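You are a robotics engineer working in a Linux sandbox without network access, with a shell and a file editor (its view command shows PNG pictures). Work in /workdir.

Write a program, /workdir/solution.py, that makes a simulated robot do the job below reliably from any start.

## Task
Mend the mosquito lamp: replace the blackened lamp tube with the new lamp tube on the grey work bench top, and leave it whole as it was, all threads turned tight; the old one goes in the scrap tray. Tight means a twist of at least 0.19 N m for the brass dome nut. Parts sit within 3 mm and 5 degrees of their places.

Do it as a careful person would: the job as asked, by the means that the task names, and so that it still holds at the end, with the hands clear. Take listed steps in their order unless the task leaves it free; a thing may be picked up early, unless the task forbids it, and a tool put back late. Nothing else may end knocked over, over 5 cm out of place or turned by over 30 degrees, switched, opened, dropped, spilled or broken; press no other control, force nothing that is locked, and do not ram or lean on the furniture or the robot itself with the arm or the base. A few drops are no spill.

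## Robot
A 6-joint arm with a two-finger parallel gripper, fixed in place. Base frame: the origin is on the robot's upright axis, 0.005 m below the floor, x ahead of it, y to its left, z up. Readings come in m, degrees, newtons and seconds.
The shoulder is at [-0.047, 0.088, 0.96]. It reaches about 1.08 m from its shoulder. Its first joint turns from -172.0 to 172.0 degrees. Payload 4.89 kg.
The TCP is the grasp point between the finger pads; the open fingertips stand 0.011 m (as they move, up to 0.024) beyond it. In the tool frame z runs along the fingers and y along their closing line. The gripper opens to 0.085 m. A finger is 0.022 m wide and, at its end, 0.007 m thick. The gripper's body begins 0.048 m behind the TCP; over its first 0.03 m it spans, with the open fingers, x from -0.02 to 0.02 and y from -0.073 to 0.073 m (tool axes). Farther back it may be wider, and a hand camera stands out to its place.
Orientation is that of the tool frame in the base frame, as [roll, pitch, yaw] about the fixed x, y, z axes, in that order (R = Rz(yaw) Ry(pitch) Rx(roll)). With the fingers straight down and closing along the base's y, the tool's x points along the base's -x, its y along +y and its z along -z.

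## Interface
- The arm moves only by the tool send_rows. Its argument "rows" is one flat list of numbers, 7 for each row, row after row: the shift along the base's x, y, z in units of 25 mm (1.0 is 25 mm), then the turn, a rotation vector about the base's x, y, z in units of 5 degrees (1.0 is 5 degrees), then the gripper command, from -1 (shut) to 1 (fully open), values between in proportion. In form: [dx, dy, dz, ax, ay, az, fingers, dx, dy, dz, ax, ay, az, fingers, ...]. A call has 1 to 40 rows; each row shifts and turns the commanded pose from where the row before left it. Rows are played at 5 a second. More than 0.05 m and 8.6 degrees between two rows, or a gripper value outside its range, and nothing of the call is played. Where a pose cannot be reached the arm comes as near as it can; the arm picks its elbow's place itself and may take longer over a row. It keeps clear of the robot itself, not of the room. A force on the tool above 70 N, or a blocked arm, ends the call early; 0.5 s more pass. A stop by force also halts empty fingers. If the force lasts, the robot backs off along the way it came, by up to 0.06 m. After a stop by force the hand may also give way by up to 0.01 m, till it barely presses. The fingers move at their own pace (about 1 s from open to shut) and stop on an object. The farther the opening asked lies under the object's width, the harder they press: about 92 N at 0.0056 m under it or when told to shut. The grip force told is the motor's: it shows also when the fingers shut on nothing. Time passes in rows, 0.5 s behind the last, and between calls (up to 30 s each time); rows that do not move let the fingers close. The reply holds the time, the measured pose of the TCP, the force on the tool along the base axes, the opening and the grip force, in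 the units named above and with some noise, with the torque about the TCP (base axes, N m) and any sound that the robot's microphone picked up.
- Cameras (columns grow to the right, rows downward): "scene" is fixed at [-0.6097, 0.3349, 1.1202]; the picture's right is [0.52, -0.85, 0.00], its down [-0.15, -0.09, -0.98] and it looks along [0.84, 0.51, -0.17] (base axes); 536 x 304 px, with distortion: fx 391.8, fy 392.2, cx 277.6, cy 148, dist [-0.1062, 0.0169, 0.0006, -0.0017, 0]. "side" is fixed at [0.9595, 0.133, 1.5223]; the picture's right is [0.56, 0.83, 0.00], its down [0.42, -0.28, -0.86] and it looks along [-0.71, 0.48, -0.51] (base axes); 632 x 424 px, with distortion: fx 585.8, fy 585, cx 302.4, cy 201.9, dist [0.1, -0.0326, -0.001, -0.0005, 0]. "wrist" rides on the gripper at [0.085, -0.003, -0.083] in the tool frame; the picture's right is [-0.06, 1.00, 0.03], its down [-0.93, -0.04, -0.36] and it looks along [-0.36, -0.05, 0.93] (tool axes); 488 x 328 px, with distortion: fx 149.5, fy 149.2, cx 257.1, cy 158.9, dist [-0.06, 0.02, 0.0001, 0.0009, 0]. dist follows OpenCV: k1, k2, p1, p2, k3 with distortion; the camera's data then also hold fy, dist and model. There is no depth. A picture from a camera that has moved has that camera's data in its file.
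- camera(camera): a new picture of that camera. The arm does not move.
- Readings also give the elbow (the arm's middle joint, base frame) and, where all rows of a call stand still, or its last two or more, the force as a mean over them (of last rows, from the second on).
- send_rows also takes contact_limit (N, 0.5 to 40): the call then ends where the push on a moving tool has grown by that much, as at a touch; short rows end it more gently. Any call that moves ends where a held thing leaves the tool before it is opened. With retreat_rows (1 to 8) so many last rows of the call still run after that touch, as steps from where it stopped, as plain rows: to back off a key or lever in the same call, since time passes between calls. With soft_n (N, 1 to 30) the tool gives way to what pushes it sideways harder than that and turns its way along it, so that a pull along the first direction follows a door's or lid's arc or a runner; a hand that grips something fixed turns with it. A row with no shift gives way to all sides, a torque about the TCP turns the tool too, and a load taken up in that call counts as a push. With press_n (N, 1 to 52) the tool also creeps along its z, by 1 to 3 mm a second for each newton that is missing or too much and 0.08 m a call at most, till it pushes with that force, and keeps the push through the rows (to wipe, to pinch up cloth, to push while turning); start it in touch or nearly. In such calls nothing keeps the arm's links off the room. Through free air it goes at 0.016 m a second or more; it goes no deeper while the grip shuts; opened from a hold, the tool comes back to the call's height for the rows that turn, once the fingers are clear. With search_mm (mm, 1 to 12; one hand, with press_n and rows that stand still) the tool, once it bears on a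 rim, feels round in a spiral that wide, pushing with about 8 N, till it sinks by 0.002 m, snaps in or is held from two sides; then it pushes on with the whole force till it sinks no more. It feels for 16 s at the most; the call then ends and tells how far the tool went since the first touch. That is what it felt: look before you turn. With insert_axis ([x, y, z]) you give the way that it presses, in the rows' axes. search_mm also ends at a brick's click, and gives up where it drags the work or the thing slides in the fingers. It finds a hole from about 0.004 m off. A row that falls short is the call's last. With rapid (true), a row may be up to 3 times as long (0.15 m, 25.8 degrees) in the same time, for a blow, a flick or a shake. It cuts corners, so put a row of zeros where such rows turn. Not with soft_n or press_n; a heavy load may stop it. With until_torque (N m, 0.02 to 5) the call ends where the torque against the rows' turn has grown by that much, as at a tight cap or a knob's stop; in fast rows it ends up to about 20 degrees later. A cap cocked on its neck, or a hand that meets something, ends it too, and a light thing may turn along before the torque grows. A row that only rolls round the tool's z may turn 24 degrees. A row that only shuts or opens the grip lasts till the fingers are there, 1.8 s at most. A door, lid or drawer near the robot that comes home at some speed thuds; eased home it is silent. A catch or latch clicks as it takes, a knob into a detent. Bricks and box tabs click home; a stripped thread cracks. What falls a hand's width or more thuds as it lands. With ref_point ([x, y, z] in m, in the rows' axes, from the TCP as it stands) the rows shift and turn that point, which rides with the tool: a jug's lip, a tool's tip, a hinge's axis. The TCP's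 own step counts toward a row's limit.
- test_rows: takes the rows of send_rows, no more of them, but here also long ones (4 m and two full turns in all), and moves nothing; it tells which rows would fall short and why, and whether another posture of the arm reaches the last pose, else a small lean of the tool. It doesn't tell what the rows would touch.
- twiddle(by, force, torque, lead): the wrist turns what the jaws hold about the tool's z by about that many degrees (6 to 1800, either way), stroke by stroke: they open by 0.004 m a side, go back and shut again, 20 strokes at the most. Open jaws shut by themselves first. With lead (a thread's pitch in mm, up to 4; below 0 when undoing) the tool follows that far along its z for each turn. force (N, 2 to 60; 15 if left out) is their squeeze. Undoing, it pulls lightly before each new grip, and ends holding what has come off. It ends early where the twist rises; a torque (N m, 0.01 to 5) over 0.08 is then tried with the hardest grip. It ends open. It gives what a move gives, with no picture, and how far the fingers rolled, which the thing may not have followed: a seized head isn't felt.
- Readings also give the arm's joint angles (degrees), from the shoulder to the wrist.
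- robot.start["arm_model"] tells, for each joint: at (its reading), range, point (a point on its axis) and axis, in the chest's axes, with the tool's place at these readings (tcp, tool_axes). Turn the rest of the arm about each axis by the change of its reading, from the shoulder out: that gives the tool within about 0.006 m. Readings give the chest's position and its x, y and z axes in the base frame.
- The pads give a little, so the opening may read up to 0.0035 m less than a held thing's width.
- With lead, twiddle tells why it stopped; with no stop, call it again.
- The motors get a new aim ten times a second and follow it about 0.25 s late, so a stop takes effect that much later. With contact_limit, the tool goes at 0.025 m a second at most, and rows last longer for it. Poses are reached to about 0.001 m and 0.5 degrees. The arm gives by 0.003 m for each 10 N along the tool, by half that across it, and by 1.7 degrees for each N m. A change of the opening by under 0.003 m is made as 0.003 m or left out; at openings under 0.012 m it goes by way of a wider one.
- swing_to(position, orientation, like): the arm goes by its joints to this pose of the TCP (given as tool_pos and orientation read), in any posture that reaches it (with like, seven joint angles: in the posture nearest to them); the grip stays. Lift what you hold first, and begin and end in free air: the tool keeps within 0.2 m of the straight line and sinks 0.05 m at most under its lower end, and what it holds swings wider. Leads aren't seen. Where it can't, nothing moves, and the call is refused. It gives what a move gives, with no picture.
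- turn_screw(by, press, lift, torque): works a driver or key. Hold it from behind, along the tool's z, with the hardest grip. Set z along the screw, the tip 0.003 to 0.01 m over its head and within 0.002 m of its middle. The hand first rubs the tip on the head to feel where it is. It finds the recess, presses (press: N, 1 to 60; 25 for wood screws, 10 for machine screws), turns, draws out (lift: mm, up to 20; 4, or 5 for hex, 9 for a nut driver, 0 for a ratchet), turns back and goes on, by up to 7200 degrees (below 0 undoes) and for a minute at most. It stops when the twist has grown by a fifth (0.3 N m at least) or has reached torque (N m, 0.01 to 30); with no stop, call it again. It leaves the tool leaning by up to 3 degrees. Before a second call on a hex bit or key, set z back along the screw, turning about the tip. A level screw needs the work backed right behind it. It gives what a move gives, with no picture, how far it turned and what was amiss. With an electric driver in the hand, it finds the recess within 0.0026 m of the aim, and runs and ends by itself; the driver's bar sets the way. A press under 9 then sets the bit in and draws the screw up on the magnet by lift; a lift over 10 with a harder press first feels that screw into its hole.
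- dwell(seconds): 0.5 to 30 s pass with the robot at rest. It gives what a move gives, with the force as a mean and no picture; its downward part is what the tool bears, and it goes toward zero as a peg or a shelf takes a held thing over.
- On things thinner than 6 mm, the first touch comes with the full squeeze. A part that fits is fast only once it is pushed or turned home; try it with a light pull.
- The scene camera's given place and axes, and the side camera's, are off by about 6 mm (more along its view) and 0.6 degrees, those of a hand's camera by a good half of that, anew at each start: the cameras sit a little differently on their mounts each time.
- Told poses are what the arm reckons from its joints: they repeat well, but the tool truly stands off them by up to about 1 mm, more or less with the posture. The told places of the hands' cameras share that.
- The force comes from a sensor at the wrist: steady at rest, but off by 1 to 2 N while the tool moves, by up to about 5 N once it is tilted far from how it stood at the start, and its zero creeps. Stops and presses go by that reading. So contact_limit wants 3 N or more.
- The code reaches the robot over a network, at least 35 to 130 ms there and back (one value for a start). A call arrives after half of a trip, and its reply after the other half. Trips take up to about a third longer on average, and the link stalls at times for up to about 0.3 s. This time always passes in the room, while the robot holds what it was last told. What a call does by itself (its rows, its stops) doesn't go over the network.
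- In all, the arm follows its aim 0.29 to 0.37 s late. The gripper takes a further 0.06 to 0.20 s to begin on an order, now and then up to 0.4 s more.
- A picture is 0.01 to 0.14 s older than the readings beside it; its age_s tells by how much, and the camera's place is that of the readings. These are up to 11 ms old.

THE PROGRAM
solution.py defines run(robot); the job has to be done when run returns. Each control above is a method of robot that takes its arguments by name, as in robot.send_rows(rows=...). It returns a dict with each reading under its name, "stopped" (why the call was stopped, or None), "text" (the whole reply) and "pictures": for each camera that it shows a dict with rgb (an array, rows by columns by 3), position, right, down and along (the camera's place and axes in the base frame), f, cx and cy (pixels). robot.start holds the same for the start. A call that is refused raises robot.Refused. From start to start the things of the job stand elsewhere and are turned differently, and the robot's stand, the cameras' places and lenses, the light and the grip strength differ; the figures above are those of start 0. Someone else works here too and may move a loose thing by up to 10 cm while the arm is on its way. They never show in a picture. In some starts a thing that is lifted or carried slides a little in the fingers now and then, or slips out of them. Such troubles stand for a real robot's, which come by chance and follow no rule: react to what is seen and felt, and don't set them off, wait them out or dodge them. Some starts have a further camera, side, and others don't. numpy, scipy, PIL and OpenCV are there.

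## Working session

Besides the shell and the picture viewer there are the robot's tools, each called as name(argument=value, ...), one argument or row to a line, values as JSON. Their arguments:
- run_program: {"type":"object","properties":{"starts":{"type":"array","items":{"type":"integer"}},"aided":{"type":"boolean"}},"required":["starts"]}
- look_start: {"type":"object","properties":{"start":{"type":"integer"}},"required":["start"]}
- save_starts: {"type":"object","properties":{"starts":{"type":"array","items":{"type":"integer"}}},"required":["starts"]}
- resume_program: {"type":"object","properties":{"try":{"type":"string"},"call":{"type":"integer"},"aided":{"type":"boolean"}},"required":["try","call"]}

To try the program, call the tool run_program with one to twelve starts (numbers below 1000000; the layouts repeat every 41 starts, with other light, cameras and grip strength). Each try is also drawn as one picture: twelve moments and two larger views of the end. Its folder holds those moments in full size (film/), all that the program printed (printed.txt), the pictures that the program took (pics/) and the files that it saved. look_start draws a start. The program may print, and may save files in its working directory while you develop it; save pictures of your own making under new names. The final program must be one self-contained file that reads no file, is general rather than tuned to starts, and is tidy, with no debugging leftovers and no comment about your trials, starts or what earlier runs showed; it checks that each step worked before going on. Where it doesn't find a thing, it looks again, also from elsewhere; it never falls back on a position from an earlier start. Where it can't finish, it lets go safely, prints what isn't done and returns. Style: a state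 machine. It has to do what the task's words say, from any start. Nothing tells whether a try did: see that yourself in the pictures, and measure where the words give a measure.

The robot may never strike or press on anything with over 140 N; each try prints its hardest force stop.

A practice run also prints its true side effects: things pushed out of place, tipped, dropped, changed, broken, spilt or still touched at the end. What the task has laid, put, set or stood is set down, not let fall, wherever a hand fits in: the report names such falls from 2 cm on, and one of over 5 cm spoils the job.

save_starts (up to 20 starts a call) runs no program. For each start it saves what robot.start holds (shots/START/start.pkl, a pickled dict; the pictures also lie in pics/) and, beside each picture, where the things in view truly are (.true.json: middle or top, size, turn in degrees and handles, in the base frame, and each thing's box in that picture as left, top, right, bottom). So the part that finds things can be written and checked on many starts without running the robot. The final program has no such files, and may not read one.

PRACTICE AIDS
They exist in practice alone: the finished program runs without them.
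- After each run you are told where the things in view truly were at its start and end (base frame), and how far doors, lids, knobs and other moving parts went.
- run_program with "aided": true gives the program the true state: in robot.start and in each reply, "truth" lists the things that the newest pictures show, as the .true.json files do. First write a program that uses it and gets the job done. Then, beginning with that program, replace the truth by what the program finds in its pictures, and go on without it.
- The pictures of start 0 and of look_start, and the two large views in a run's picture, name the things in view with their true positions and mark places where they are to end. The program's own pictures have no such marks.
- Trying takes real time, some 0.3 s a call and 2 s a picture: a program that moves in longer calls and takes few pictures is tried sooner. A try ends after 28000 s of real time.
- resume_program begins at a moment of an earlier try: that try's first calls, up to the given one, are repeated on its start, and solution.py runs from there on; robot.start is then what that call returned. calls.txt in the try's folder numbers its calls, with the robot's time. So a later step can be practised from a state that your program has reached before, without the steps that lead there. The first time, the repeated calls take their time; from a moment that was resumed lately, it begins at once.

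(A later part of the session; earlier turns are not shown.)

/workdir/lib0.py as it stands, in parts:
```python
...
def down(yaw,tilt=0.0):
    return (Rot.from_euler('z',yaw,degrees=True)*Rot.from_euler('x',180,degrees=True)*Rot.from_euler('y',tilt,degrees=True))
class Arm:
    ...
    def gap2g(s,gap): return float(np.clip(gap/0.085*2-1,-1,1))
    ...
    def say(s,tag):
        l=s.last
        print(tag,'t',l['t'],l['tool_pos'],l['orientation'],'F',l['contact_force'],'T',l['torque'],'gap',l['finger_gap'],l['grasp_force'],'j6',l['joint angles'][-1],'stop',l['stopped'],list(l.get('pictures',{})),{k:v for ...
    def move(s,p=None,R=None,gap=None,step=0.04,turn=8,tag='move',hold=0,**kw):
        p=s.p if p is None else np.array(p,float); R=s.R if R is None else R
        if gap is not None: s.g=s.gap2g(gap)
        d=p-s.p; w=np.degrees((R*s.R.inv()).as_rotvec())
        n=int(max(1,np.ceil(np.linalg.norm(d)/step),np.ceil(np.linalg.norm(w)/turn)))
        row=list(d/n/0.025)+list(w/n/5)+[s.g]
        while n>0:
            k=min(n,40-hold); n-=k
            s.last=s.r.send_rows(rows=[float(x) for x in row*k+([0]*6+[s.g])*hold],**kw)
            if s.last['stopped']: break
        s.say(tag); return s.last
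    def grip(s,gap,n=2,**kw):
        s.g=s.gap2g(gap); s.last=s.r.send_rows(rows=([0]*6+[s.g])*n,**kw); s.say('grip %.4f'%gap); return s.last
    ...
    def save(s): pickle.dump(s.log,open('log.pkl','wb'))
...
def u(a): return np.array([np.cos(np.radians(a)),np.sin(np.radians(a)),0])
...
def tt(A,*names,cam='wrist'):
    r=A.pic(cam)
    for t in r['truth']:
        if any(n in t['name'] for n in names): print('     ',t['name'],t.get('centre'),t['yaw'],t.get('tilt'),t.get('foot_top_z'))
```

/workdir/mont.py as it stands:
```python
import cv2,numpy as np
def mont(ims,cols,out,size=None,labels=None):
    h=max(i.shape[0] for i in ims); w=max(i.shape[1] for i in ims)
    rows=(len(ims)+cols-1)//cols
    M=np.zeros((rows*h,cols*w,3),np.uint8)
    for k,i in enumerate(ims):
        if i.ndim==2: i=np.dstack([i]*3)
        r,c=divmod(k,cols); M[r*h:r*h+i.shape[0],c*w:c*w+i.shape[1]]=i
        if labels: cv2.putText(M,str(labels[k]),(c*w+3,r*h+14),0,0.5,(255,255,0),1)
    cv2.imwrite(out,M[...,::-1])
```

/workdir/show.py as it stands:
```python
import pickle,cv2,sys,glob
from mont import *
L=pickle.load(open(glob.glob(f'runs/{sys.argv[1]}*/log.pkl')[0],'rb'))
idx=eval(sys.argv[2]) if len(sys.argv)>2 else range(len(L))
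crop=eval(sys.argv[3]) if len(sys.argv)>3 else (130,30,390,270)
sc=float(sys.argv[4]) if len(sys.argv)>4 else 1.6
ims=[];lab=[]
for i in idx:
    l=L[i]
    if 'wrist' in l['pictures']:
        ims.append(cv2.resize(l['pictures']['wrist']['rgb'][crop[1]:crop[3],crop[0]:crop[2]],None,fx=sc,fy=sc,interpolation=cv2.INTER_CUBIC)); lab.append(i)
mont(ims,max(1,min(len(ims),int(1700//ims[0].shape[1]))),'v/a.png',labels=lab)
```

View /workdir/v/a.png

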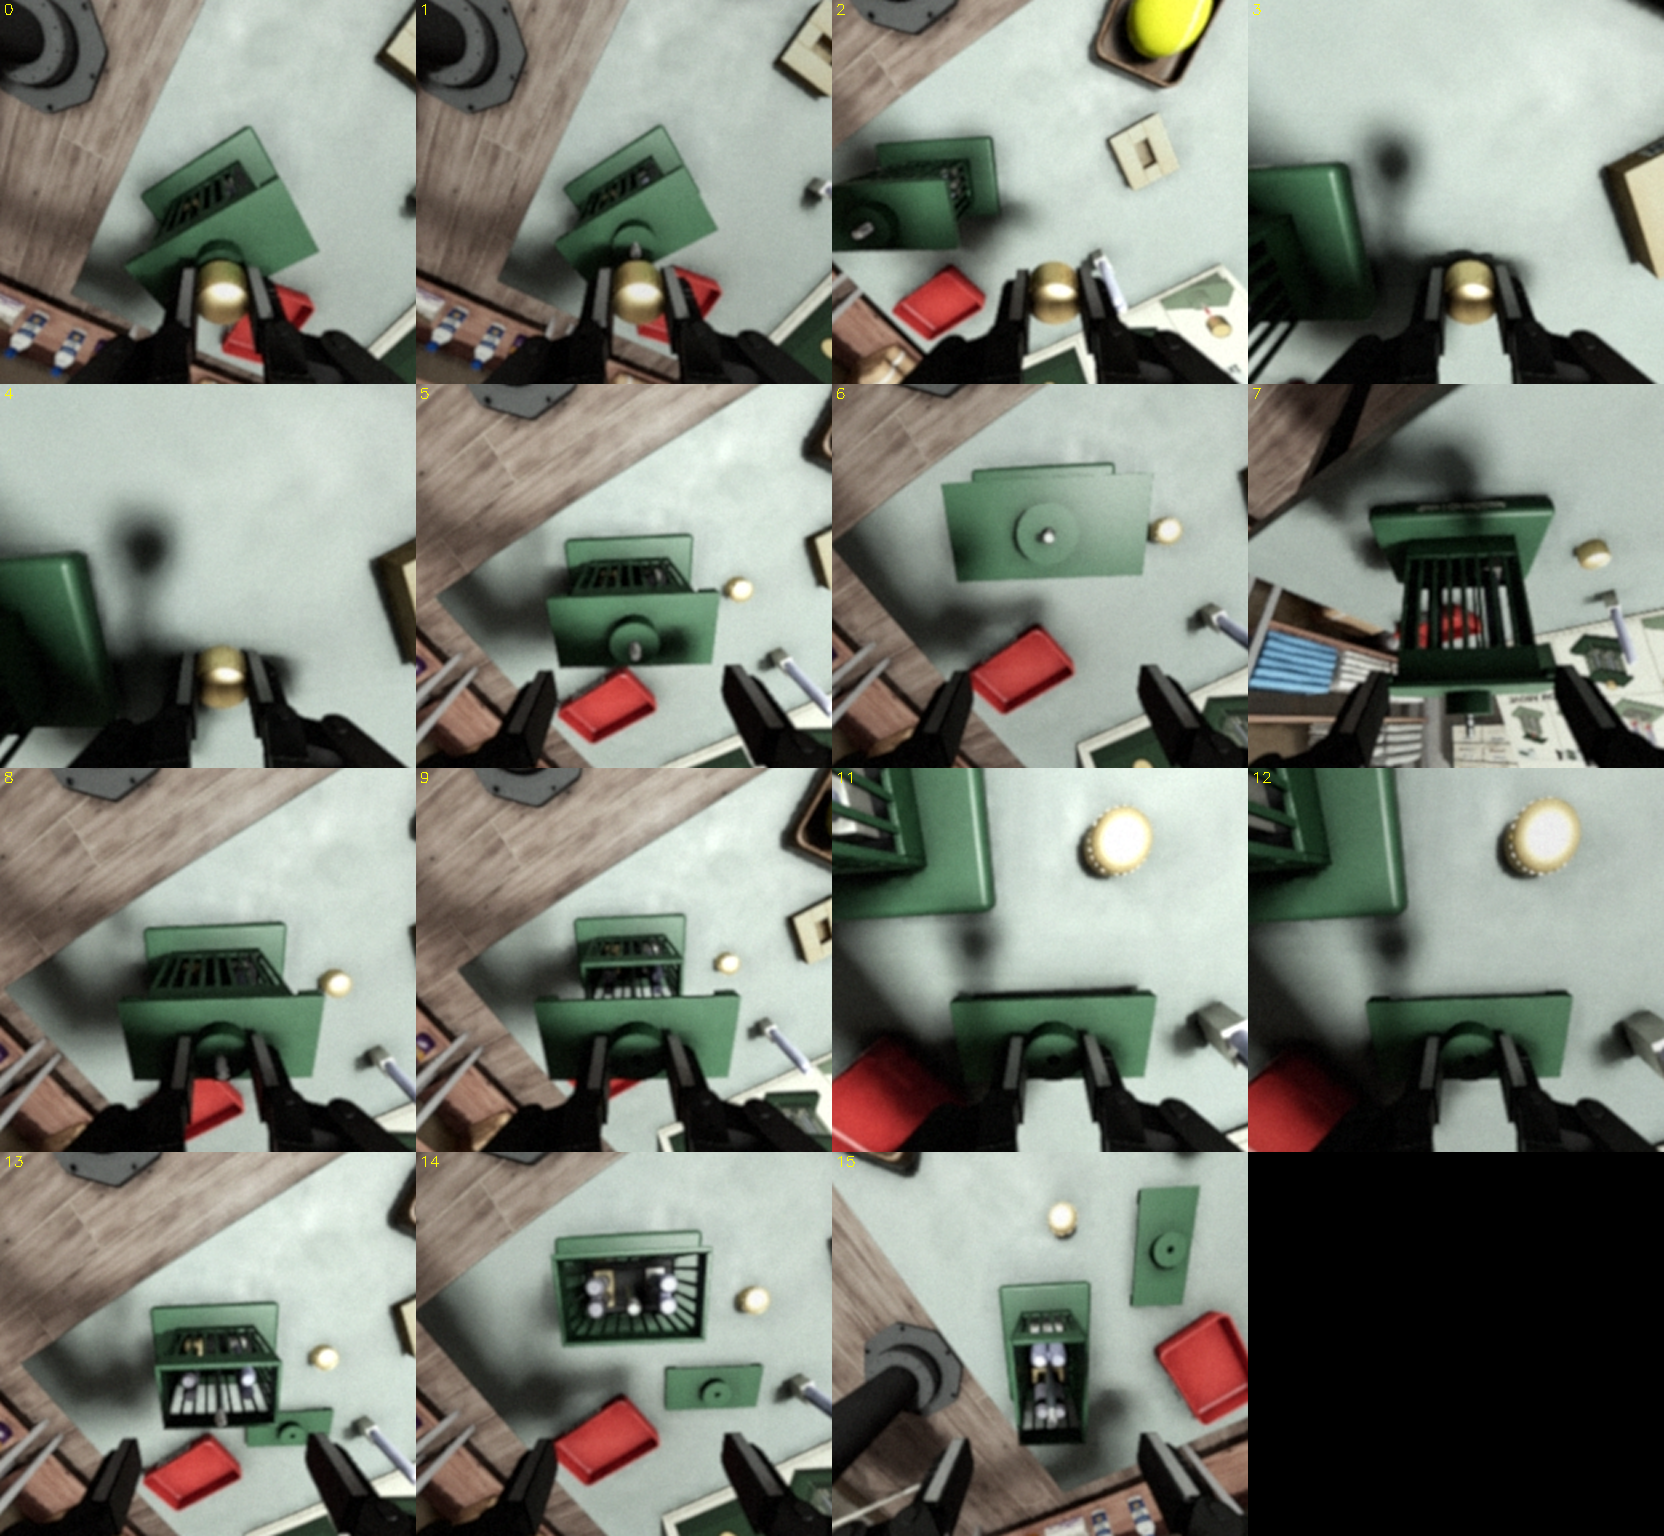

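```bash
cd /workdir; python3 - <<'E'
s=open('lib0.py').read()
a=s.index("        print(tag,"); b=s.index("    def move")
s=s[:a]+"""        print(tag,l['t'],l['tool_pos'],l['orientation'],'F',l.get('mean force',l['contact_force']),'T',l['torque'],l['finger_gap'],l['grasp_force'],(l['stopped'] or '')[:60],{k:v for k,v in l.items() if k not in ('t','mean force','tool_pos','orientation','contact_force','torque','finger_gap','grasp_force','joint angles','stopped','pictures','text','elbow','chest position','chest axes','truth','arm_model') and k[:6] not in ('joints','stoppe')} or '')
"""+s[b:]
open('lib0.py','w').write(s)
E
cat > e4.py <<'E'
def run(robot):
    A=Arm(robot); c=np.array([0.078,0.703,0.745]); yaw=-35; ex=u(yaw); ey=u(yaw+90)
    A.move(c+Z*0.19,down(yaw+180),gap=0.07); A.move(c+Z*0.13); A.grip(0.05,1); tt(A,'cage')
    A.move(c+Z*0.134,hold=2); A.move(c+Z*0.145,hold=2); tt(A,'cage'); A.move(c+Z*0.29,step=0.01); tt(A,'cage')
    pc=np.array([-0.1,0.66,0.745])
    A.move(pc+Z*0.29);A.move(pc+Z*0.12);  A.move(pc+Z*0.1,contact_limit=4,step=0.002); tt(A,'cage'); A.grip(0.085,1)
    A.move(pc+Z*0.22); A.move(c+Z*0.2,down(yaw+270));
    A.move(c+Z*0.18+ey*0.08); tt(A)
    A.move(c+Z*0.2-ey*0.07); A.move(c+Z*0.1-ey*0.06,down(yaw+270,-25)); tt(A)
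    A.move(c+Z*0.06-ey*0.05,down(yaw+270,-20)); tt(A)
    A.move(c+Z*0.2-ey*0.07,down(yaw+270));
    t=c+ex*0.0223
    A.move(t+Z*0.2,down(yaw+360),gap=0.045); tt(A); A.move(t+Z*0.118); tt(A); 
    for g in (0.03,0.027,0.024): A.grip(g,1)
    tt(A,'black')
    for k in range(10):
        A.last=robot.send_rows(rows=[0,0,0.06,0,0,0,A.g]+[0,0,0,0,0,0,A.g]*2); A.say('pull')
    tt(A,'black','base')
    A.move(t+Z*0.16,step=0.005);tt(A,'black','base')
    A.save()
E
cat lib0.py e4.py > solution.py
```

```text
(no output)
```

resume_program(
  try="004_start0",
  call=128,
  aided=true,
)

```text
start 0: the program ran to its end; ended at 274 s after 45 calls; force stops 0; side effects: mz tube old is still touched; picture: runs/005_start0/film.png
truly, at the start (base frame, m): mosquito lamp base middle [0.078, 0.703, 0.825], turned -35.0 degrees; lamp tube middle [-0.016, 0.925, 0.793], turned 175.0 degrees; lamp tube middle [0.059, 0.716, 0.812], turned -35.0 degrees; lamp cage middle [0.078, 0.703, 0.819], turned -35.0 degrees; lamp roof middle [0.078, 0.703, 0.88], turned -35.0 degrees; brass dome nut middle [0.078, 0.703, 0.903], turned 88.0 degrees; blackened lamp tube middle [0.096, 0.69, 0.812], turned -35.0 degrees; scrap tray top [0.222, 0.839, 0.749], turned 0.0 degrees
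truly, at the end (base frame, m): mosquito lamp base middle [0.078, 0.703, 0.825], turned -35.0 degrees; lamp tube middle [-0.016, 0.925, 0.793], turned 175.0 degrees; lamp tube middle [0.059, 0.716, 0.812], turned -35.0 degrees; lamp cage middle [-0.101, 0.661, 0.8], turned -35.0 degrees; lamp roof middle [0.07, 0.86, 0.757], turned -35.0 degrees; brass dome nut middle [-0.017, 0.795, 0.755], turned -58.0 degrees; blackened lamp tube middle [0.096, 0.69, 0.854], turned -35.0 degrees; scrap tray top [0.222, 0.839, 0.749], turned 0.0 degrees; scrap tray middle [0.222, 0.839, 0.758], turned 0.0 degrees; tennis ball middle [-0.208, 0.721, 0.782], turned -59.0 degrees; brown lost property dish middle [-0.208, 0.721, 0.758], turned -59.0 degrees; lamp leaflet middle [0.054, 1.12, 0.872], turned -3.0 degrees
2.3, 0.2, 0.1] T [-0.01, 0.28, 0.11] 0.0852 0.0  
move 248.3 [0.0494, 0.6633, 0.8055] [179.9, 20.0, -124.9] F [1.6, -0.5, -0.3] T [0.08, 0.18, 0.08] 0.0852 0.0  
move 249.8 [0.0379, 0.6441, 0.9445] [179.8, 0.5, -124.8] F [-0.5, -0.1, -0.2] T [0.03, -0.09, -0.03] 0.0852 0.0  
move 252.9 [0.0963, 0.6903, 0.9446] [-179.9, -0.4, -35.0] F [-0.6, -0.2, 0.3] T [0.05, -0.09, 0.0] 0.0453 0.1  
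move 254.3 [0.0964, 0.6905, 0.8632] [-179.9, -0.4, -35.0] F [-0.4, 0.3, 0.2] T [-0.04, -0.07, 0.02] 0.0453 0.1  
grip 0.0300 255.6 [0.0963, 0.6905, 0.8631] [-179.9, -0.4, -35.0] F [-0.27, 0.32, 0.37] T [-0.06, -0.05, 0.01] 0.0303 0.1  
grip 0.0270 257.2 [0.0963, 0.6905, 0.8631] [-179.9, -0.4, -35.0] F [-0.28, 0.31, 0.39] T [-0.05, -0.06, 0.01] 0.0273 0.0  
grip 0.0240 258.7 [0.0963, 0.6905, 0.8631] [-179.9, -0.4, -35.0] F [-0.27, 0.33, 0.37] T [-0.05, -0.05, 0.01] 0.0249 3.6  
      blackened lamp tube [0.096, 0.69, 0.813] -35.0 0 [0.765, 0.861]
pull 260.1 [0.0965, 0.6906, 0.864] [-179.9, -0.4, -35.0] F [-0.19, 0.24, 0.32] T [-0.03, -0.08, 0.01] 0.0249 3.7  
pull 261.4 [0.0964, 0.6903, 0.8659] [-179.9, -0.4, -35.0] F [-0.24, 0.17, 0.18] T [-0.02, -0.04, -0.01] 0.0249 3.2  
pull 262.7 [0.0965, 0.6904, 0.8671] [-179.9, -0.4, -35.0] F [-0.28, 0.12, -0.12] T [0.01, -0.04, -0.03] 0.0249 3.1  
pull 264.0 [0.0966, 0.6904, 0.8692] [-179.9, -0.4, -35.0] F [-0.2, 0.1, -0.13] T [-0.01, -0.03, -0.02] 0.0249 2.3  
pull 265.3 [0.0965, 0.6903, 0.8698] [-179.9, -0.4, -35.0] F [-0.23, 0.18, -0.3] T [0.01, -0.03, -0.02] 0.0249 2.9  
pull 266.6 [0.0962, 0.6905, 0.8718] [-179.9, -0.4, -35.0] F [-0.46, 0.33, -0.24] T [-0.04, -0.09, -0.01] 0.0249 2.9  
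pull 267.9 [0.0965, 0.6905, 0.8735] [-179.9, -0.4, -35.0] F [-0.33, 0.17, -0.42] T [0.01, -0.06, -0.02] 0.0249 3.4  
pull 269.2 [0.0964, 0.6906, 0.8743] [-179.9, -0.4, -35.0] F [-0.35, 0.01, -0.4] T [0.03, -0.04, -0.02] 0.0249 3.2  
pull 270.4 [0.0963, 0.6904, 0.8764] [-179.9, -0.4, -35.0] F [-0.51, 0.0, -0.45] T [0.03, -0.08, -0.03] 0.0249 3.0  
pull 271.8 [0.0962, 0.6903, 0.8778] [-179.9, -0.4, -35.0] F [-0.51, -0.04, -0.45] T [0.01, -0.06, -0.02] 0.0249 3.1  
      mosquito lamp base [0.078, 0.703, 0.825] -35.0 0 [0.745, 0.904]
      blackened lamp tube [0.096, 0.69, 0.828] -35.0 0 [0.78, 0.876]
move 273.7 [0.0964, 0.6902, 0.9046] [-179.9, -0.4, -35.0] F [-0.3, 0.3, -0.4] T [-0.04, -0.06, -0.03] 0.0249 3.5  
      mosquito lamp base [0.078, 0.703, 0.825] -35.0 0 [0.745, 0.904]
      blackened lamp tube [0.096, 0.69, 0.854] -35.0 0 [0.806, 0.902]
```

```bash
cd /workdir; cut -c1-170 runs/005*/printed.txt | head -32; tail -22 runs/005*/calls.txt | tr '\n' ';'; python3 show.py 005 "range(12)" "(140,60,380,280)" 1.75
```

```text
move 223.2 [0.0785, 0.7038, 0.9343] [-179.7, 0.0, 144.8] F [0.0, 0.4, 0.0] T [-0.03, 0.0, -0.03] 0.0699 0.1  
move 224.3 [0.078, 0.7028, 0.8749] [-179.7, 0.0, 144.8] F [-0.4, 0.0, 0.6] T [0.0, -0.05, 0.0] 0.0699 0.0  
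grip 0.0500 225.8 [0.0779, 0.7027, 0.875] [-179.7, 0.0, 144.8] F [-0.39, -0.05, 0.74] T [-0.03, -0.06, 0.0] 0.0528 30.8  
      lamp cage [0.078, 0.703, 0.819] -35.0 0 [0.765, 0.874]
move 227.2 [0.0781, 0.7026, 0.8791] [-179.7, 0.0, 144.8] F [-0.21, 0.13, -0.5] T [-0.03, -0.04, -0.02] 0.0528 30.9  
move 228.5 [0.0774, 0.7035, 0.8901] [-179.7, 0.0, 144.8] F [-0.17, -0.19, -0.23] T [0.01, -0.02, -0.02] 0.0528 30.6  
      lamp cage [0.077, 0.704, 0.834] -35.0 0 [0.779, 0.889]
move 232.2 [0.0779, 0.7029, 1.036] [-179.7, 0.0, 144.8] F [-0.5, -0.2, -0.1] T [0.03, -0.1, -0.04] 0.0528 30.2  
      lamp cage [0.078, 0.703, 0.98] -35.0 0 [0.925, 1.035]
move 234.0 [-0.1001, 0.6596, 1.0343] [-179.7, 0.0, 144.9] F [-0.1, -0.1, -0.2] T [0.03, -0.02, -0.02] 0.0528 30.5  
move 235.7 [-0.1003, 0.661, 0.8675] [-179.9, 0.1, 144.8] F [-1.6, -0.1, 5.0] T [-0.06, -0.16, -0.03] 0.0528 30.8  
move 236.8 [-0.1003, 0.6615, 0.8675] [-179.8, 0.0, 144.8] F [-0.1, 0.2, 0.7] T [0.04, -0.12, 0.01] 0.0528 31.1 stopped in row 3: the force on the tool changed by as much 
      lamp cage [-0.101, 0.661, 0.8] -35.0 0 [0.745, 0.855]
grip 0.0850 238.4 [-0.1003, 0.6614, 0.8675] [-179.8, 0.1, 144.9] F [-0.36, 0.11, 0.35] T [0.0, -0.1, -0.01] 0.0852 0.1  
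move 239.7 [-0.1, 0.659, 0.965] [-179.9, 0.0, 144.9] F [-0.3, 0.3, 0.6] T [-0.04, -0.05, -0.02] 0.0852 0.1  
move 242.8 [0.0778, 0.7035, 0.9441] [-179.8, 0.1, -124.8] F [-0.8, -0.2, -0.3] T [0.02, -0.11, -0.02] 0.0852 0.1  
move 244.1 [0.1239, 0.7684, 0.925] [-179.8, 0.0, -124.8] F [-0.2, -0.1, 0.1] T [0.02, -0.04, -0.03] 0.0852 0.0  
move 245.6 [0.0383, 0.6461, 0.9449] [-179.9, 0.3, -124.8] F [-0.1, 0.1, 0.2] T [-0.02, -0.02, 0.0] 0.0852 0.0  
move 247.1 [0.0429, 0.6532, 0.8451] [180.0, 24.7, -125.3] F [2.3, 0.2, 0.1] T [-0.01, 0.28, 0.11] 0.0852 0.0  
move 248.3 [0.0494, 0.6633, 0.8055] [179.9, 20.0, -124.9] F [1.6, -0.5, -0.3] T [0.08, 0.18, 0.08] 0.0852 0.0  
move 249.8 [0.0379, 0.6441, 0.9445] [179.8, 0.5, -124.8] F [-0.5, -0.1, -0.2] T [0.03, -0.09, -0.03] 0.0852 0.0  
move 252.9 [0.0963, 0.6903, 0.9446] [-179.9, -0.4, -35.0] F [-0.6, -0.2, 0.3] T [0.05, -0.09, 0.0] 0.0453 0.1  
move 254.3 [0.0964, 0.6905, 0.8632] [-179.9, -0.4, -35.0] F [-0.4, 0.3, 0.2] T [-0.04, -0.07, 0.02] 0.0453 0.1  
grip 0.0300 255.6 [0.0963, 0.6905, 0.8631] [-179.9, -0.4, -35.0] F [-0.27, 0.32, 0.37] T [-0.06, -0.05, 0.01] 0.0303 0.1  
grip 0.0270 257.2 [0.0963, 0.6905, 0.8631] [-179.9, -0.4, -35.0] F [-0.28, 0.31, 0.39] T [-0.05, -0.06, 0.01] 0.0273 0.0  
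grip 0.0240 258.7 [0.0963, 0.6905, 0.8631] [-179.9, -0.4, -35.0] F [-0.27, 0.33, 0.37] T [-0.05, -0.05, 0.01] 0.0249 3.6  
      blackened lamp tube [0.096, 0.69, 0.813] -35.0 0 [0.765, 0.861]
pull 260.1 [0.0965, 0.6906, 0.864] [-179.9, -0.4, -35.0] F [-0.19, 0.24, 0.32] T [-0.03, -0.08, 0.01] 0.0249 3.7  
pull 261.4 [0.0964, 0.6903, 0.8659] [-179.9, -0.4, -35.0] F [-0.24, 0.17, 0.18] T [-0.02, -0.04, -0.01] 0.0249 3.2  
pull 262.7 [0.0965, 0.6904, 0.8671] [-179.9, -0.4, -35.0] F [-0.28, 0.12, -0.12] T [0.01, -0.04, -0.03] 0.0249 3.1  
pull 264.0 [0.0966, 0.6904, 0.8692] [-179.9, -0.4, -35.0] F [-0.2, 0.1, -0.13] T [-0.01, -0.03, -0.02] 0.0249 2.3  
pull 265.3 [0.0965, 0.6903, 0.8698] [-179.9, -0.4, -35.0] F [-0.23, 0.18, -0.3] T [0.01, -0.03, -0.02] 0.0249 2.9  
152 249.8 s send_rows;153 252.9 s send_rows;154 253.0 s camera;155 254.3 s send_rows;156 254.3 s camera;157 255.6 s send_rows;158 257.2 s send_rows;159 258.7 s send_rows;160 258.8 s camera;161 260.1 s send_rows;162 261.4 s send_rows;163 262.7 s send_rows;164 264.0 s send_rows;165 265.3 s send_rows;166 266.6 s send_rows;167 267.9 s send_rows;168 269.2 s send_rows;169 270.4 s send_rows;170 271.8 s send_rows;171 271.8 s camera;172 273.7 s send_rows;173 273.7 s camera;
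```

View /workdir/v/a.png

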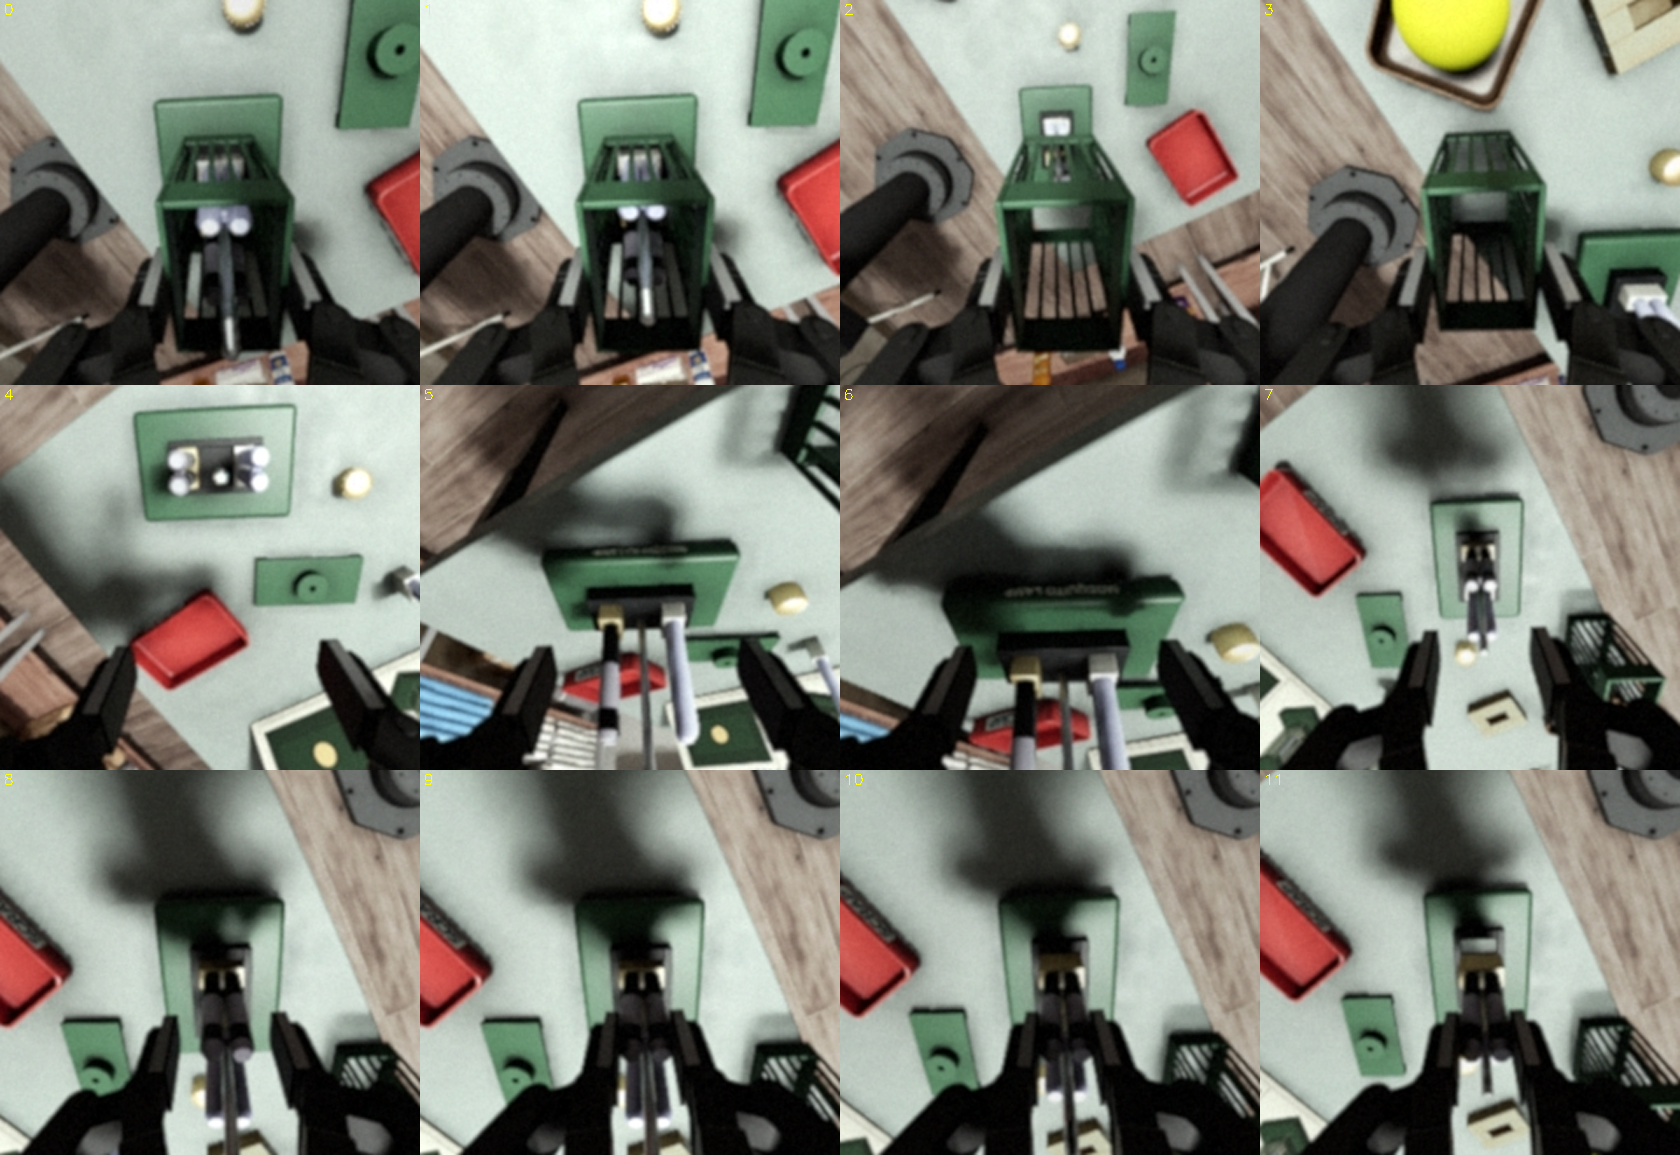

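```bash
cd /workdir; cat >> lib0.py <<'E'
def step(A,d=(0,0,0),w=(0,0,0),n=1,hold=2,tag='step',**kw):
    row=list(np.array(d)/n/0.025)+list(np.array(w)/n/5)+[A.g]
    A.last=A.r.send_rows(rows=[float(x) for x in row*n+([0]*6+[A.g])*hold],**kw); A.say(tag)
E
cat > e5.py <<'E'
def run(robot):
    A=Arm(robot); c=np.array([0.078,0.703,0.745]); yaw=-35; ex=u(yaw); ey=u(yaw+90)
    A.g=A.gap2g(0.024)
    t=c+ex*0.0223
    for k in range(6): step(A,(0.0002,0,0),hold=0,tag='x+.2')
    for k in range(3): step(A,(-0.0004,0,0),hold=0,tag='x-.4')
    for k in range(4): step(A,w=(0.2,0,0),hold=0,tag='r+.2')
    for k in range(2): step(A,w=(-0.4,0,0),hold=0,tag='r-.4')
    for k in range(2): step(A,w=(0.6,0,0),hold=0,tag='r+.6')
    for k in range(2): step(A,w=(-0.6,0,0),hold=0,tag='r-.6')
    A.move(t+Z*0.14); A.move(t+Z*0.123,step=0.002,contact_limit=3); tt(A,'black')
    for k in range(4): step(A,ey*0.001,tag='ey+')
    tt(A,'black')
    step(A,-ey*0.004)
    for k in range(4): step(A,-ey*0.001,tag='ey-')
    tt(A,'black')
    step(A,ey*0.004)
    A.move(t+Z*0.16,step=0.005);A.move(t+Z*0.16+ey*0.005); A.move(t+Z*0.12+ey*0.005,step=0.002,contact_limit=3); tt(A,'black')
    A.move(t+Z*0.28,step=0.01)
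    T=np.array([0.222,0.839,0.749])
    A.move(T+Z*0.28,down(180)); tt(A,'black')
    piv=T+np.array([0.048,0,0]); L=0.086
    def pose(th,tilt):
        R=down(180,tilt); g=piv+L*np.array([-np.sin(np.radians(th)),0,np.cos(np.radians(th))])+0.008*np.array([np.cos(np.radians(th)),0,np.sin(np.radians(th))])
        return g-R.apply([0,0,0.012]),R
    p,R=pose(25,-25); print(R.apply([0,0,1]))
    A.move(p+Z*0.02,R); tt(A,'black'); A.move(p,R,step=0.003,hold=2); tt(A,'black')
    for th,ti in ((35,-25),(45,-22),(55,-18),(65,-12),(75,-6),(83,0)):
        p,R=pose(th,ti); A.move(p,R,step=0.004,hold=2); tt(A,'black','tray')
    A.grip(0.034,1); tt(A,'black'); A.move(A.p+Z*0.1); tt(A,'black','tray')
    A.move(c+Z*0.24+ey*0.1,down(yaw+270),gap=0.085); A.move(c+Z*0.18+ey*0.08+ex*0.022); tt(A)
    A.move(c+Z*0.2-ey*0.07+ex*0.022); A.move(c+Z*0.08-ey*0.05+ex*0.022); tt(A); A.move(c+Z*0.2-ey*0.07)
    A.save()
E
cat lib0.py e5.py > solution.py
```

```text
(no output)
```

resume_program(
  try="005_start0",
  call=173,
  aided=true,
)

```text
start 0: the program ran to its end; ended at 352 s after 68 calls; force stops 0; side effects: none; picture: runs/006_start0/film.png
truly, at the start (base frame, m): mosquito lamp base middle [0.078, 0.703, 0.825], turned -35.0 degrees; lamp tube middle [-0.016, 0.925, 0.793], turned 175.0 degrees; lamp tube middle [0.059, 0.716, 0.812], turned -35.0 degrees; lamp cage middle [0.078, 0.703, 0.819], turned -35.0 degrees; lamp roof middle [0.078, 0.703, 0.88], turned -35.0 degrees; brass dome nut middle [0.078, 0.703, 0.903], turned 88.0 degrees; blackened lamp tube middle [0.096, 0.69, 0.812], turned -35.0 degrees; scrap tray top [0.222, 0.839, 0.749], turned 0.0 degrees
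truly, at the end (base frame, m): mosquito lamp base middle [0.078, 0.703, 0.825], turned -35.0 degrees; lamp tube middle [-0.016, 0.925, 0.793], turned 175.0 degrees; lamp tube middle [0.059, 0.716, 0.812], turned -35.0 degrees; lamp cage middle [-0.101, 0.66, 0.8], turned -35.0 degrees; lamp roof middle [0.07, 0.86, 0.757], turned -35.0 degrees; brass dome nut middle [-0.017, 0.795, 0.755], turned -58.0 degrees; blackened lamp tube middle [0.209, 0.836, 0.756], turned 3.0 degrees; scrap tray top [0.221, 0.839, 0.749], turned 0.0 degrees; tennis ball middle [-0.208, 0.721, 0.782], turned -59.0 degrees; brown lost property dish middle [-0.208, 0.721, 0.758], turned -59.0 degrees; scrap tray middle [0.221, 0.839, 0.758], turned 0.0 degrees; yellow pump head middle [-0.307, 0.856, 0.756], turned -4.0 degrees
   scrap tray [0.222, 0.839, 0.758] 0.0 0 [0.745, 0.772]
move 333.6 [0.2095, 0.8395, 0.8264] [-179.9, 21.8, -179.9] F [1.39, 0.13, -0.2] T [-0.01, 0.14, 0.0] 0.0249 3.5  
      blackened lamp tube [0.228, 0.84, 0.793] 180.0 35 [0.749, 0.836]
      scrap tray None 0.0 None None
      scrap tray [0.222, 0.839, 0.758] 0.0 0 [0.745, 0.772]
move 335.5 [0.2009, 0.8393, 0.8164] [179.9, 17.9, 180.0] F [1.07, 0.13, 0.28] T [-0.04, 0.13, 0.01] 0.0249 2.2  
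      blackened lamp tube [0.221, 0.839, 0.785] 179.0 50 [0.749, 0.822]
      scrap tray None 0.0 None None
      scrap tray [0.222, 0.839, 0.758] 0.0 0 [0.745, 0.772]
move 337.5 [0.1926, 0.8388, 0.8042] [-179.9, 12.4, -179.9] F [0.74, 0.04, 0.37] T [-0.03, 0.11, -0.01] 0.0249 3.8  
      blackened lamp tube [0.213, 0.839, 0.776] 177.0 65 [0.749, 0.804]
      scrap tray None 0.0 None None
      scrap tray [0.222, 0.839, 0.758] 0.0 0 [0.745, 0.772]
move 339.4 [0.1881, 0.8391, 0.7917] [179.8, 5.9, -180.0] F [0.47, -0.08, 2.27] T [-0.01, -0.05, 0.01] 0.0249 2.3  
      blackened lamp tube [0.207, 0.839, 0.768] 160.0 78 [0.749, 0.787]
      scrap tray None 0.0 None None
      scrap tray [0.222, 0.839, 0.758] 0.0 0 [0.745, 0.772]
move 341.4 [0.1854, 0.8387, 0.779] [-179.7, 0.0, -180.0] F [0.8, 0.13, 4.04] T [0.03, -0.08, 0.01] 0.0249 1.4  
      blackened lamp tube [0.208, 0.839, 0.766] -180.0 78 [0.749, 0.783]
      scrap tray None 0.0 None None
      scrap tray [0.221, 0.839, 0.758] 0.0 0 [0.745, 0.772]
grip 0.0340 342.5 [0.1854, 0.8387, 0.7789] [-179.7, 0.0, -180.0] F [-0.01, -0.08, 1.06] T [0.02, -0.03, -0.01] 0.0345 0.3  
      blackened lamp tube [0.209, 0.836, 0.756] 3.0 92 [0.747, 0.765]
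move 343.9 [0.1854, 0.8385, 0.8783] [-179.7, 0.0, -180.0] F [0.2, -0.4, 0.2] T [0.05, 0.03, -0.02] 0.0345 0.4  
      blackened lamp tube [0.209, 0.836, 0.756] 3.0 92 [0.747, 0.765]
      scrap tray None 0.0 None None
      scrap tray [0.221, 0.839, 0.758] 0.0 0 [0.745, 0.772]
move 346.0 [0.1357, 0.7849, 0.9853] [179.9, 0.1, -125.2] F [0.2, 0.3, -0.1] T [-0.05, 0.02, -0.02] 0.0852 0.0  
move 347.1 [0.1416, 0.7558, 0.9251] [179.9, 0.0, -125.3] F [0.0, 0.3, 0.6] T [-0.04, -0.03, 0.0] 0.0852 0.0  
move 348.7 [0.0562, 0.6323, 0.9449] [179.9, 0.2, -125.3] F [-0.3, -0.3, -0.1] T [0.02, -0.06, -0.02] 0.0852 0.0  
move 350.2 [0.067, 0.6504, 0.8247] [179.9, 0.0, -125.3] F [-0.6, -0.5, 0.4] T [0.07, -0.09, -0.01] 0.0852 0.1  
move 351.7 [0.0383, 0.6458, 0.9457] [179.9, 0.1, -125.3] F [-0.5, -0.5, -0.4] T [0.07, -0.1, -0.03] 0.0852 0.1
```

```bash
cd /workdir; cut -c1-150 runs/006*/printed.txt | head -56; tail -2 runs/006*/calls.txt | tr '\n' ';'; python3 show.py 006 "[4,6,8,10,12,14,15,16]" "(140,60,380,280)" 1.75
```

```text
x+.2 275.7 [0.0963, 0.6899, 0.8934] [-179.8, -0.2, -35.0] F [-0.2, -0.2, -0.3] T [0.05, -0.05, -0.02] 0.0249 3.6  
x+.2 276.6 [0.0963, 0.6899, 0.8934] [-179.8, -0.2, -35.0] F [-0.3, -0.1, -0.3] T [0.01, -0.06, -0.03] 0.0249 3.7  
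x+.2 277.5 [0.0972, 0.6898, 0.8931] [-179.8, -0.2, -35.0] F [-0.1, 0.0, 0.2] T [0.0, -0.02, -0.01] 0.0249 3.1  
x+.2 278.4 [0.0971, 0.6898, 0.893] [-179.8, -0.2, -35.0] F [-0.3, -0.2, -0.1] T [0.03, -0.06, -0.02] 0.0249 2.7  
x+.2 279.2 [0.0971, 0.6898, 0.893] [-179.8, -0.2, -35.0] F [-0.3, 0.0, -0.1] T [0.01, -0.06, -0.02] 0.0249 2.8  
x+.2 280.1 [0.0971, 0.6898, 0.893] [-179.8, -0.2, -35.0] F [-0.5, 0.1, 0.2] T [-0.01, -0.08, -0.02] 0.0249 3.0  
x-.4 281.0 [0.0971, 0.6898, 0.893] [-179.8, -0.2, -35.0] F [-0.3, -0.1, -0.1] T [0.02, -0.05, -0.01] 0.0249 2.6  
x-.4 281.9 [0.0971, 0.6898, 0.893] [-179.8, -0.2, -35.0] F [-0.3, 0.0, -0.1] T [0.0, -0.06, -0.01] 0.0249 2.9  
x-.4 282.8 [0.0971, 0.6898, 0.893] [-179.8, -0.2, -35.0] F [-0.5, -0.1, 0.2] T [0.02, -0.09, -0.03] 0.0249 3.1  
r+.2 283.7 [0.0971, 0.6898, 0.893] [-179.8, -0.2, -35.0] F [-0.1, 0.2, 0.1] T [-0.02, -0.05, -0.03] 0.0249 3.0  
r+.2 284.6 [0.0971, 0.6898, 0.893] [-179.8, -0.2, -35.0] F [-0.3, -0.2, 0.0] T [0.04, -0.06, -0.02] 0.0249 2.9  
r+.2 285.5 [0.0966, 0.6902, 0.8931] [-179.1, 0.0, -35.0] F [0.0, -0.1, -0.2] T [0.03, -0.02, -0.02] 0.0249 2.5  
r+.2 286.4 [0.0967, 0.6903, 0.8933] [-179.1, 0.0, -35.0] F [0.0, -0.3, 0.1] T [0.06, -0.02, -0.02] 0.0249 3.0  
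r-.4 287.3 [0.0966, 0.6903, 0.8933] [-179.1, 0.0, -35.0] F [-0.2, 0.0, -0.1] T [0.02, -0.04, -0.03] 0.0249 3.3  
r-.4 288.2 [0.0966, 0.6896, 0.8934] [-179.8, -0.2, -35.0] F [-0.6, 0.1, -0.1] T [-0.01, -0.1, 0.0] 0.0249 3.4  
r+.6 289.1 [0.0965, 0.6895, 0.8931] [-179.1, 0.0, -35.0] F [-0.8, -0.1, -0.1] T [0.01, -0.13, -0.01] 0.0249 2.9  
r+.6 290.0 [0.0965, 0.6896, 0.8932] [-178.9, 0.5, -35.0] F [-0.5, -0.1, 0.1] T [0.03, -0.09, -0.02] 0.0249 2.9  
r-.6 290.9 [0.0965, 0.6896, 0.8931] [-179.1, 0.0, -34.9] F [-0.3, 0.3, 0.0] T [-0.04, -0.05, -0.01] 0.0249 3.0  
r-.6 291.8 [0.0966, 0.6899, 0.8932] [-179.7, -0.2, -34.9] F [-0.2, 0.2, -0.4] T [-0.03, -0.05, -0.02] 0.0249 2.6  
move 292.7 [0.0964, 0.69, 0.8845] [-179.8, -0.3, -34.9] F [-0.3, -0.1, 0.5] T [0.03, -0.05, 0.01] 0.0249 3.0  
move 295.2 [0.0964, 0.6897, 0.8689] [-179.8, -0.2, -34.9] F [-0.7, -0.4, 0.1] T [0.06, -0.13, 0.0] 0.0249 2.9  
      blackened lamp tube [0.096, 0.69, 0.83] -35.0 0 [0.782, 0.878]
ey+ 296.5 [0.0967, 0.6912, 0.8686] [-179.8, -0.2, -34.9] F [0.11, -0.13, -0.05] T [0.02, -0.01, 0.01] 0.0249 2.6  
ey+ 297.8 [0.0976, 0.6915, 0.8686] [-179.8, -0.2, -34.9] F [-0.12, -0.35, 0.07] T [0.07, -0.03, 0.0] 0.0249 3.1  
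ey+ 299.1 [0.0985, 0.6923, 0.8686] [-179.8, -0.2, -34.9] F [-0.12, -0.32, 0.2] T [0.09, -0.05, -0.01] 0.0249 3.2  
ey+ 300.4 [0.0988, 0.6935, 0.8685] [-179.8, -0.2, -34.9] F [-0.14, -0.23, 0.04] T [0.03, -0.03, 0.0] 0.0249 3.0  
      blackened lamp tube [0.098, 0.694, 0.83] -35.0 0 [0.782, 0.878]
step 301.8 [0.0965, 0.6898, 0.8691] [-179.8, -0.2, -34.9] F [-0.3, 0.04, -0.19] T [-0.03, -0.05, -0.01] 0.0249 3.1  
ey- 303.0 [0.0955, 0.6893, 0.8691] [-179.8, -0.2, -34.9] F [-0.06, 0.02, -0.32] T [0.01, 0.02, -0.02] 0.0249 3.1  
ey- 304.3 [0.0954, 0.6882, 0.8689] [-179.8, -0.2, -34.9] F [-0.36, 0.02, -0.42] T [-0.01, -0.06, 0.0] 0.0249 2.7  
ey- 305.6 [0.0944, 0.6878, 0.869] [-179.8, -0.2, -34.9] F [-0.17, 0.16, -0.24] T [-0.05, 0.01, 0.02] 0.0249 2.9  
ey- 306.9 [0.0941, 0.6867, 0.8687] [-179.8, -0.2, -34.9] F [-0.22, 0.09, -0.16] T [-0.01, -0.03, 0.0] 0.0249 2.9  
      blackened lamp tube [0.093, 0.687, 0.83] -35.0 0 [0.782, 0.878]
step 308.3 [0.0963, 0.6902, 0.8686] [-179.8, -0.2, -34.9] F [-0.24, -0.02, -0.23] T [0.01, -0.07, -0.02] 0.0249 2.6  
move 310.6 [0.0961, 0.6904, 0.905] [-179.8, -0.2, -34.9] F [0.0, 0.3, -0.1] T [-0.03, 0.0, -0.03] 0.0249 2.8  
move 311.5 [0.0993, 0.6935, 0.9054] [-179.8, -0.2, -34.9] F [-0.5, 0.2, -0.1] T [-0.04, -0.09, -0.01] 0.0249 2.7  
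move 316.7 [0.0996, 0.6938, 0.8646] [-179.8, -0.2, -34.9] F [0.0, -0.1, 0.5] T [0.0, 0.0, -0.01] 0.0249 3.2 stopped in row 21: the force on the tool c
      blackened lamp tube [0.099, 0.694, 0.826] -35.0 0 [0.778, 0.874]
move 320.9 [0.0958, 0.6905, 1.0244] [-179.8, -0.2, -34.9] F [0.0, -0.1, -0.1] T [0.02, -0.02, -0.02] 0.0249 2.8  
move 325.4 [0.2213, 0.8383, 1.0283] [179.9, -0.1, 179.6] F [-0.9, -0.2, -0.1] T [0.02, -0.13, -0.02] 0.0249 3.1  
      blackened lamp tube [0.222, 0.839, 0.989] 179.0 0 [0.941, 1.037]
[ 4.22618262e-01  5.92348829e-17 -9.06307787e-01]
move 327.1 [0.2356, 0.8391, 0.8616] [-179.8, 24.7, -179.9] F [1.8, 0.3, -0.5] T [0.0, 0.2, 0.01] 0.0249 2.7  
      blackened lamp tube [0.252, 0.839, 0.827] 180.0 25 [0.78, 0.873]
move 329.7 [0.2356, 0.8396, 0.8406] [179.9, 25.2, -180.0] F [1.32, -0.26, -0.67] T [0.04, 0.17, 0.04] 0.0249 3.4  
      blackened lamp tube [0.252, 0.84, 0.806] 180.0 25 [0.759, 0.853]
move 331.6 [0.2226, 0.8379, 0.8358] [179.9, 25.2, -180.0] F [1.63, 0.15, -0.68] T [-0.02, 0.19, -0.01] 0.0249 2.8  
      blackened lamp tube [0.239, 0.838, 0.801] 180.0 25 [0.754, 0.848]
      scrap tray None 0.0 None None
      scrap tray [0.222, 0.839, 0.758] 0.0 0 [0.745, 0.772]
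move 333.6 [0.2095, 0.8395, 0.8264] [-179.9, 21.8, -179.9] F [1.39, 0.13, -0.2] T [-0.01, 0.14, 0.0] 0.0249 3.5  
      blackened lamp tube [0.228, 0.84, 0.793] 180.0 35 [0.749, 0.836]
      scrap tray None 0.0 None None
      scrap tray [0.222, 0.839, 0.758] 0.0 0 [0.745, 0.772]
move 335.5 [0.2009, 0.8393, 0.8164] [179.9, 17.9, 180.0] F [1.07, 0.13, 0.28] T [-0.04, 0.13, 0.01] 0.0249 2.2  
      blackened lamp tube [0.221, 0.839, 0.785] 179.0 50 [0.749, 0.822]
240 350.2 s camera;241 351.7 s send_rows;
```

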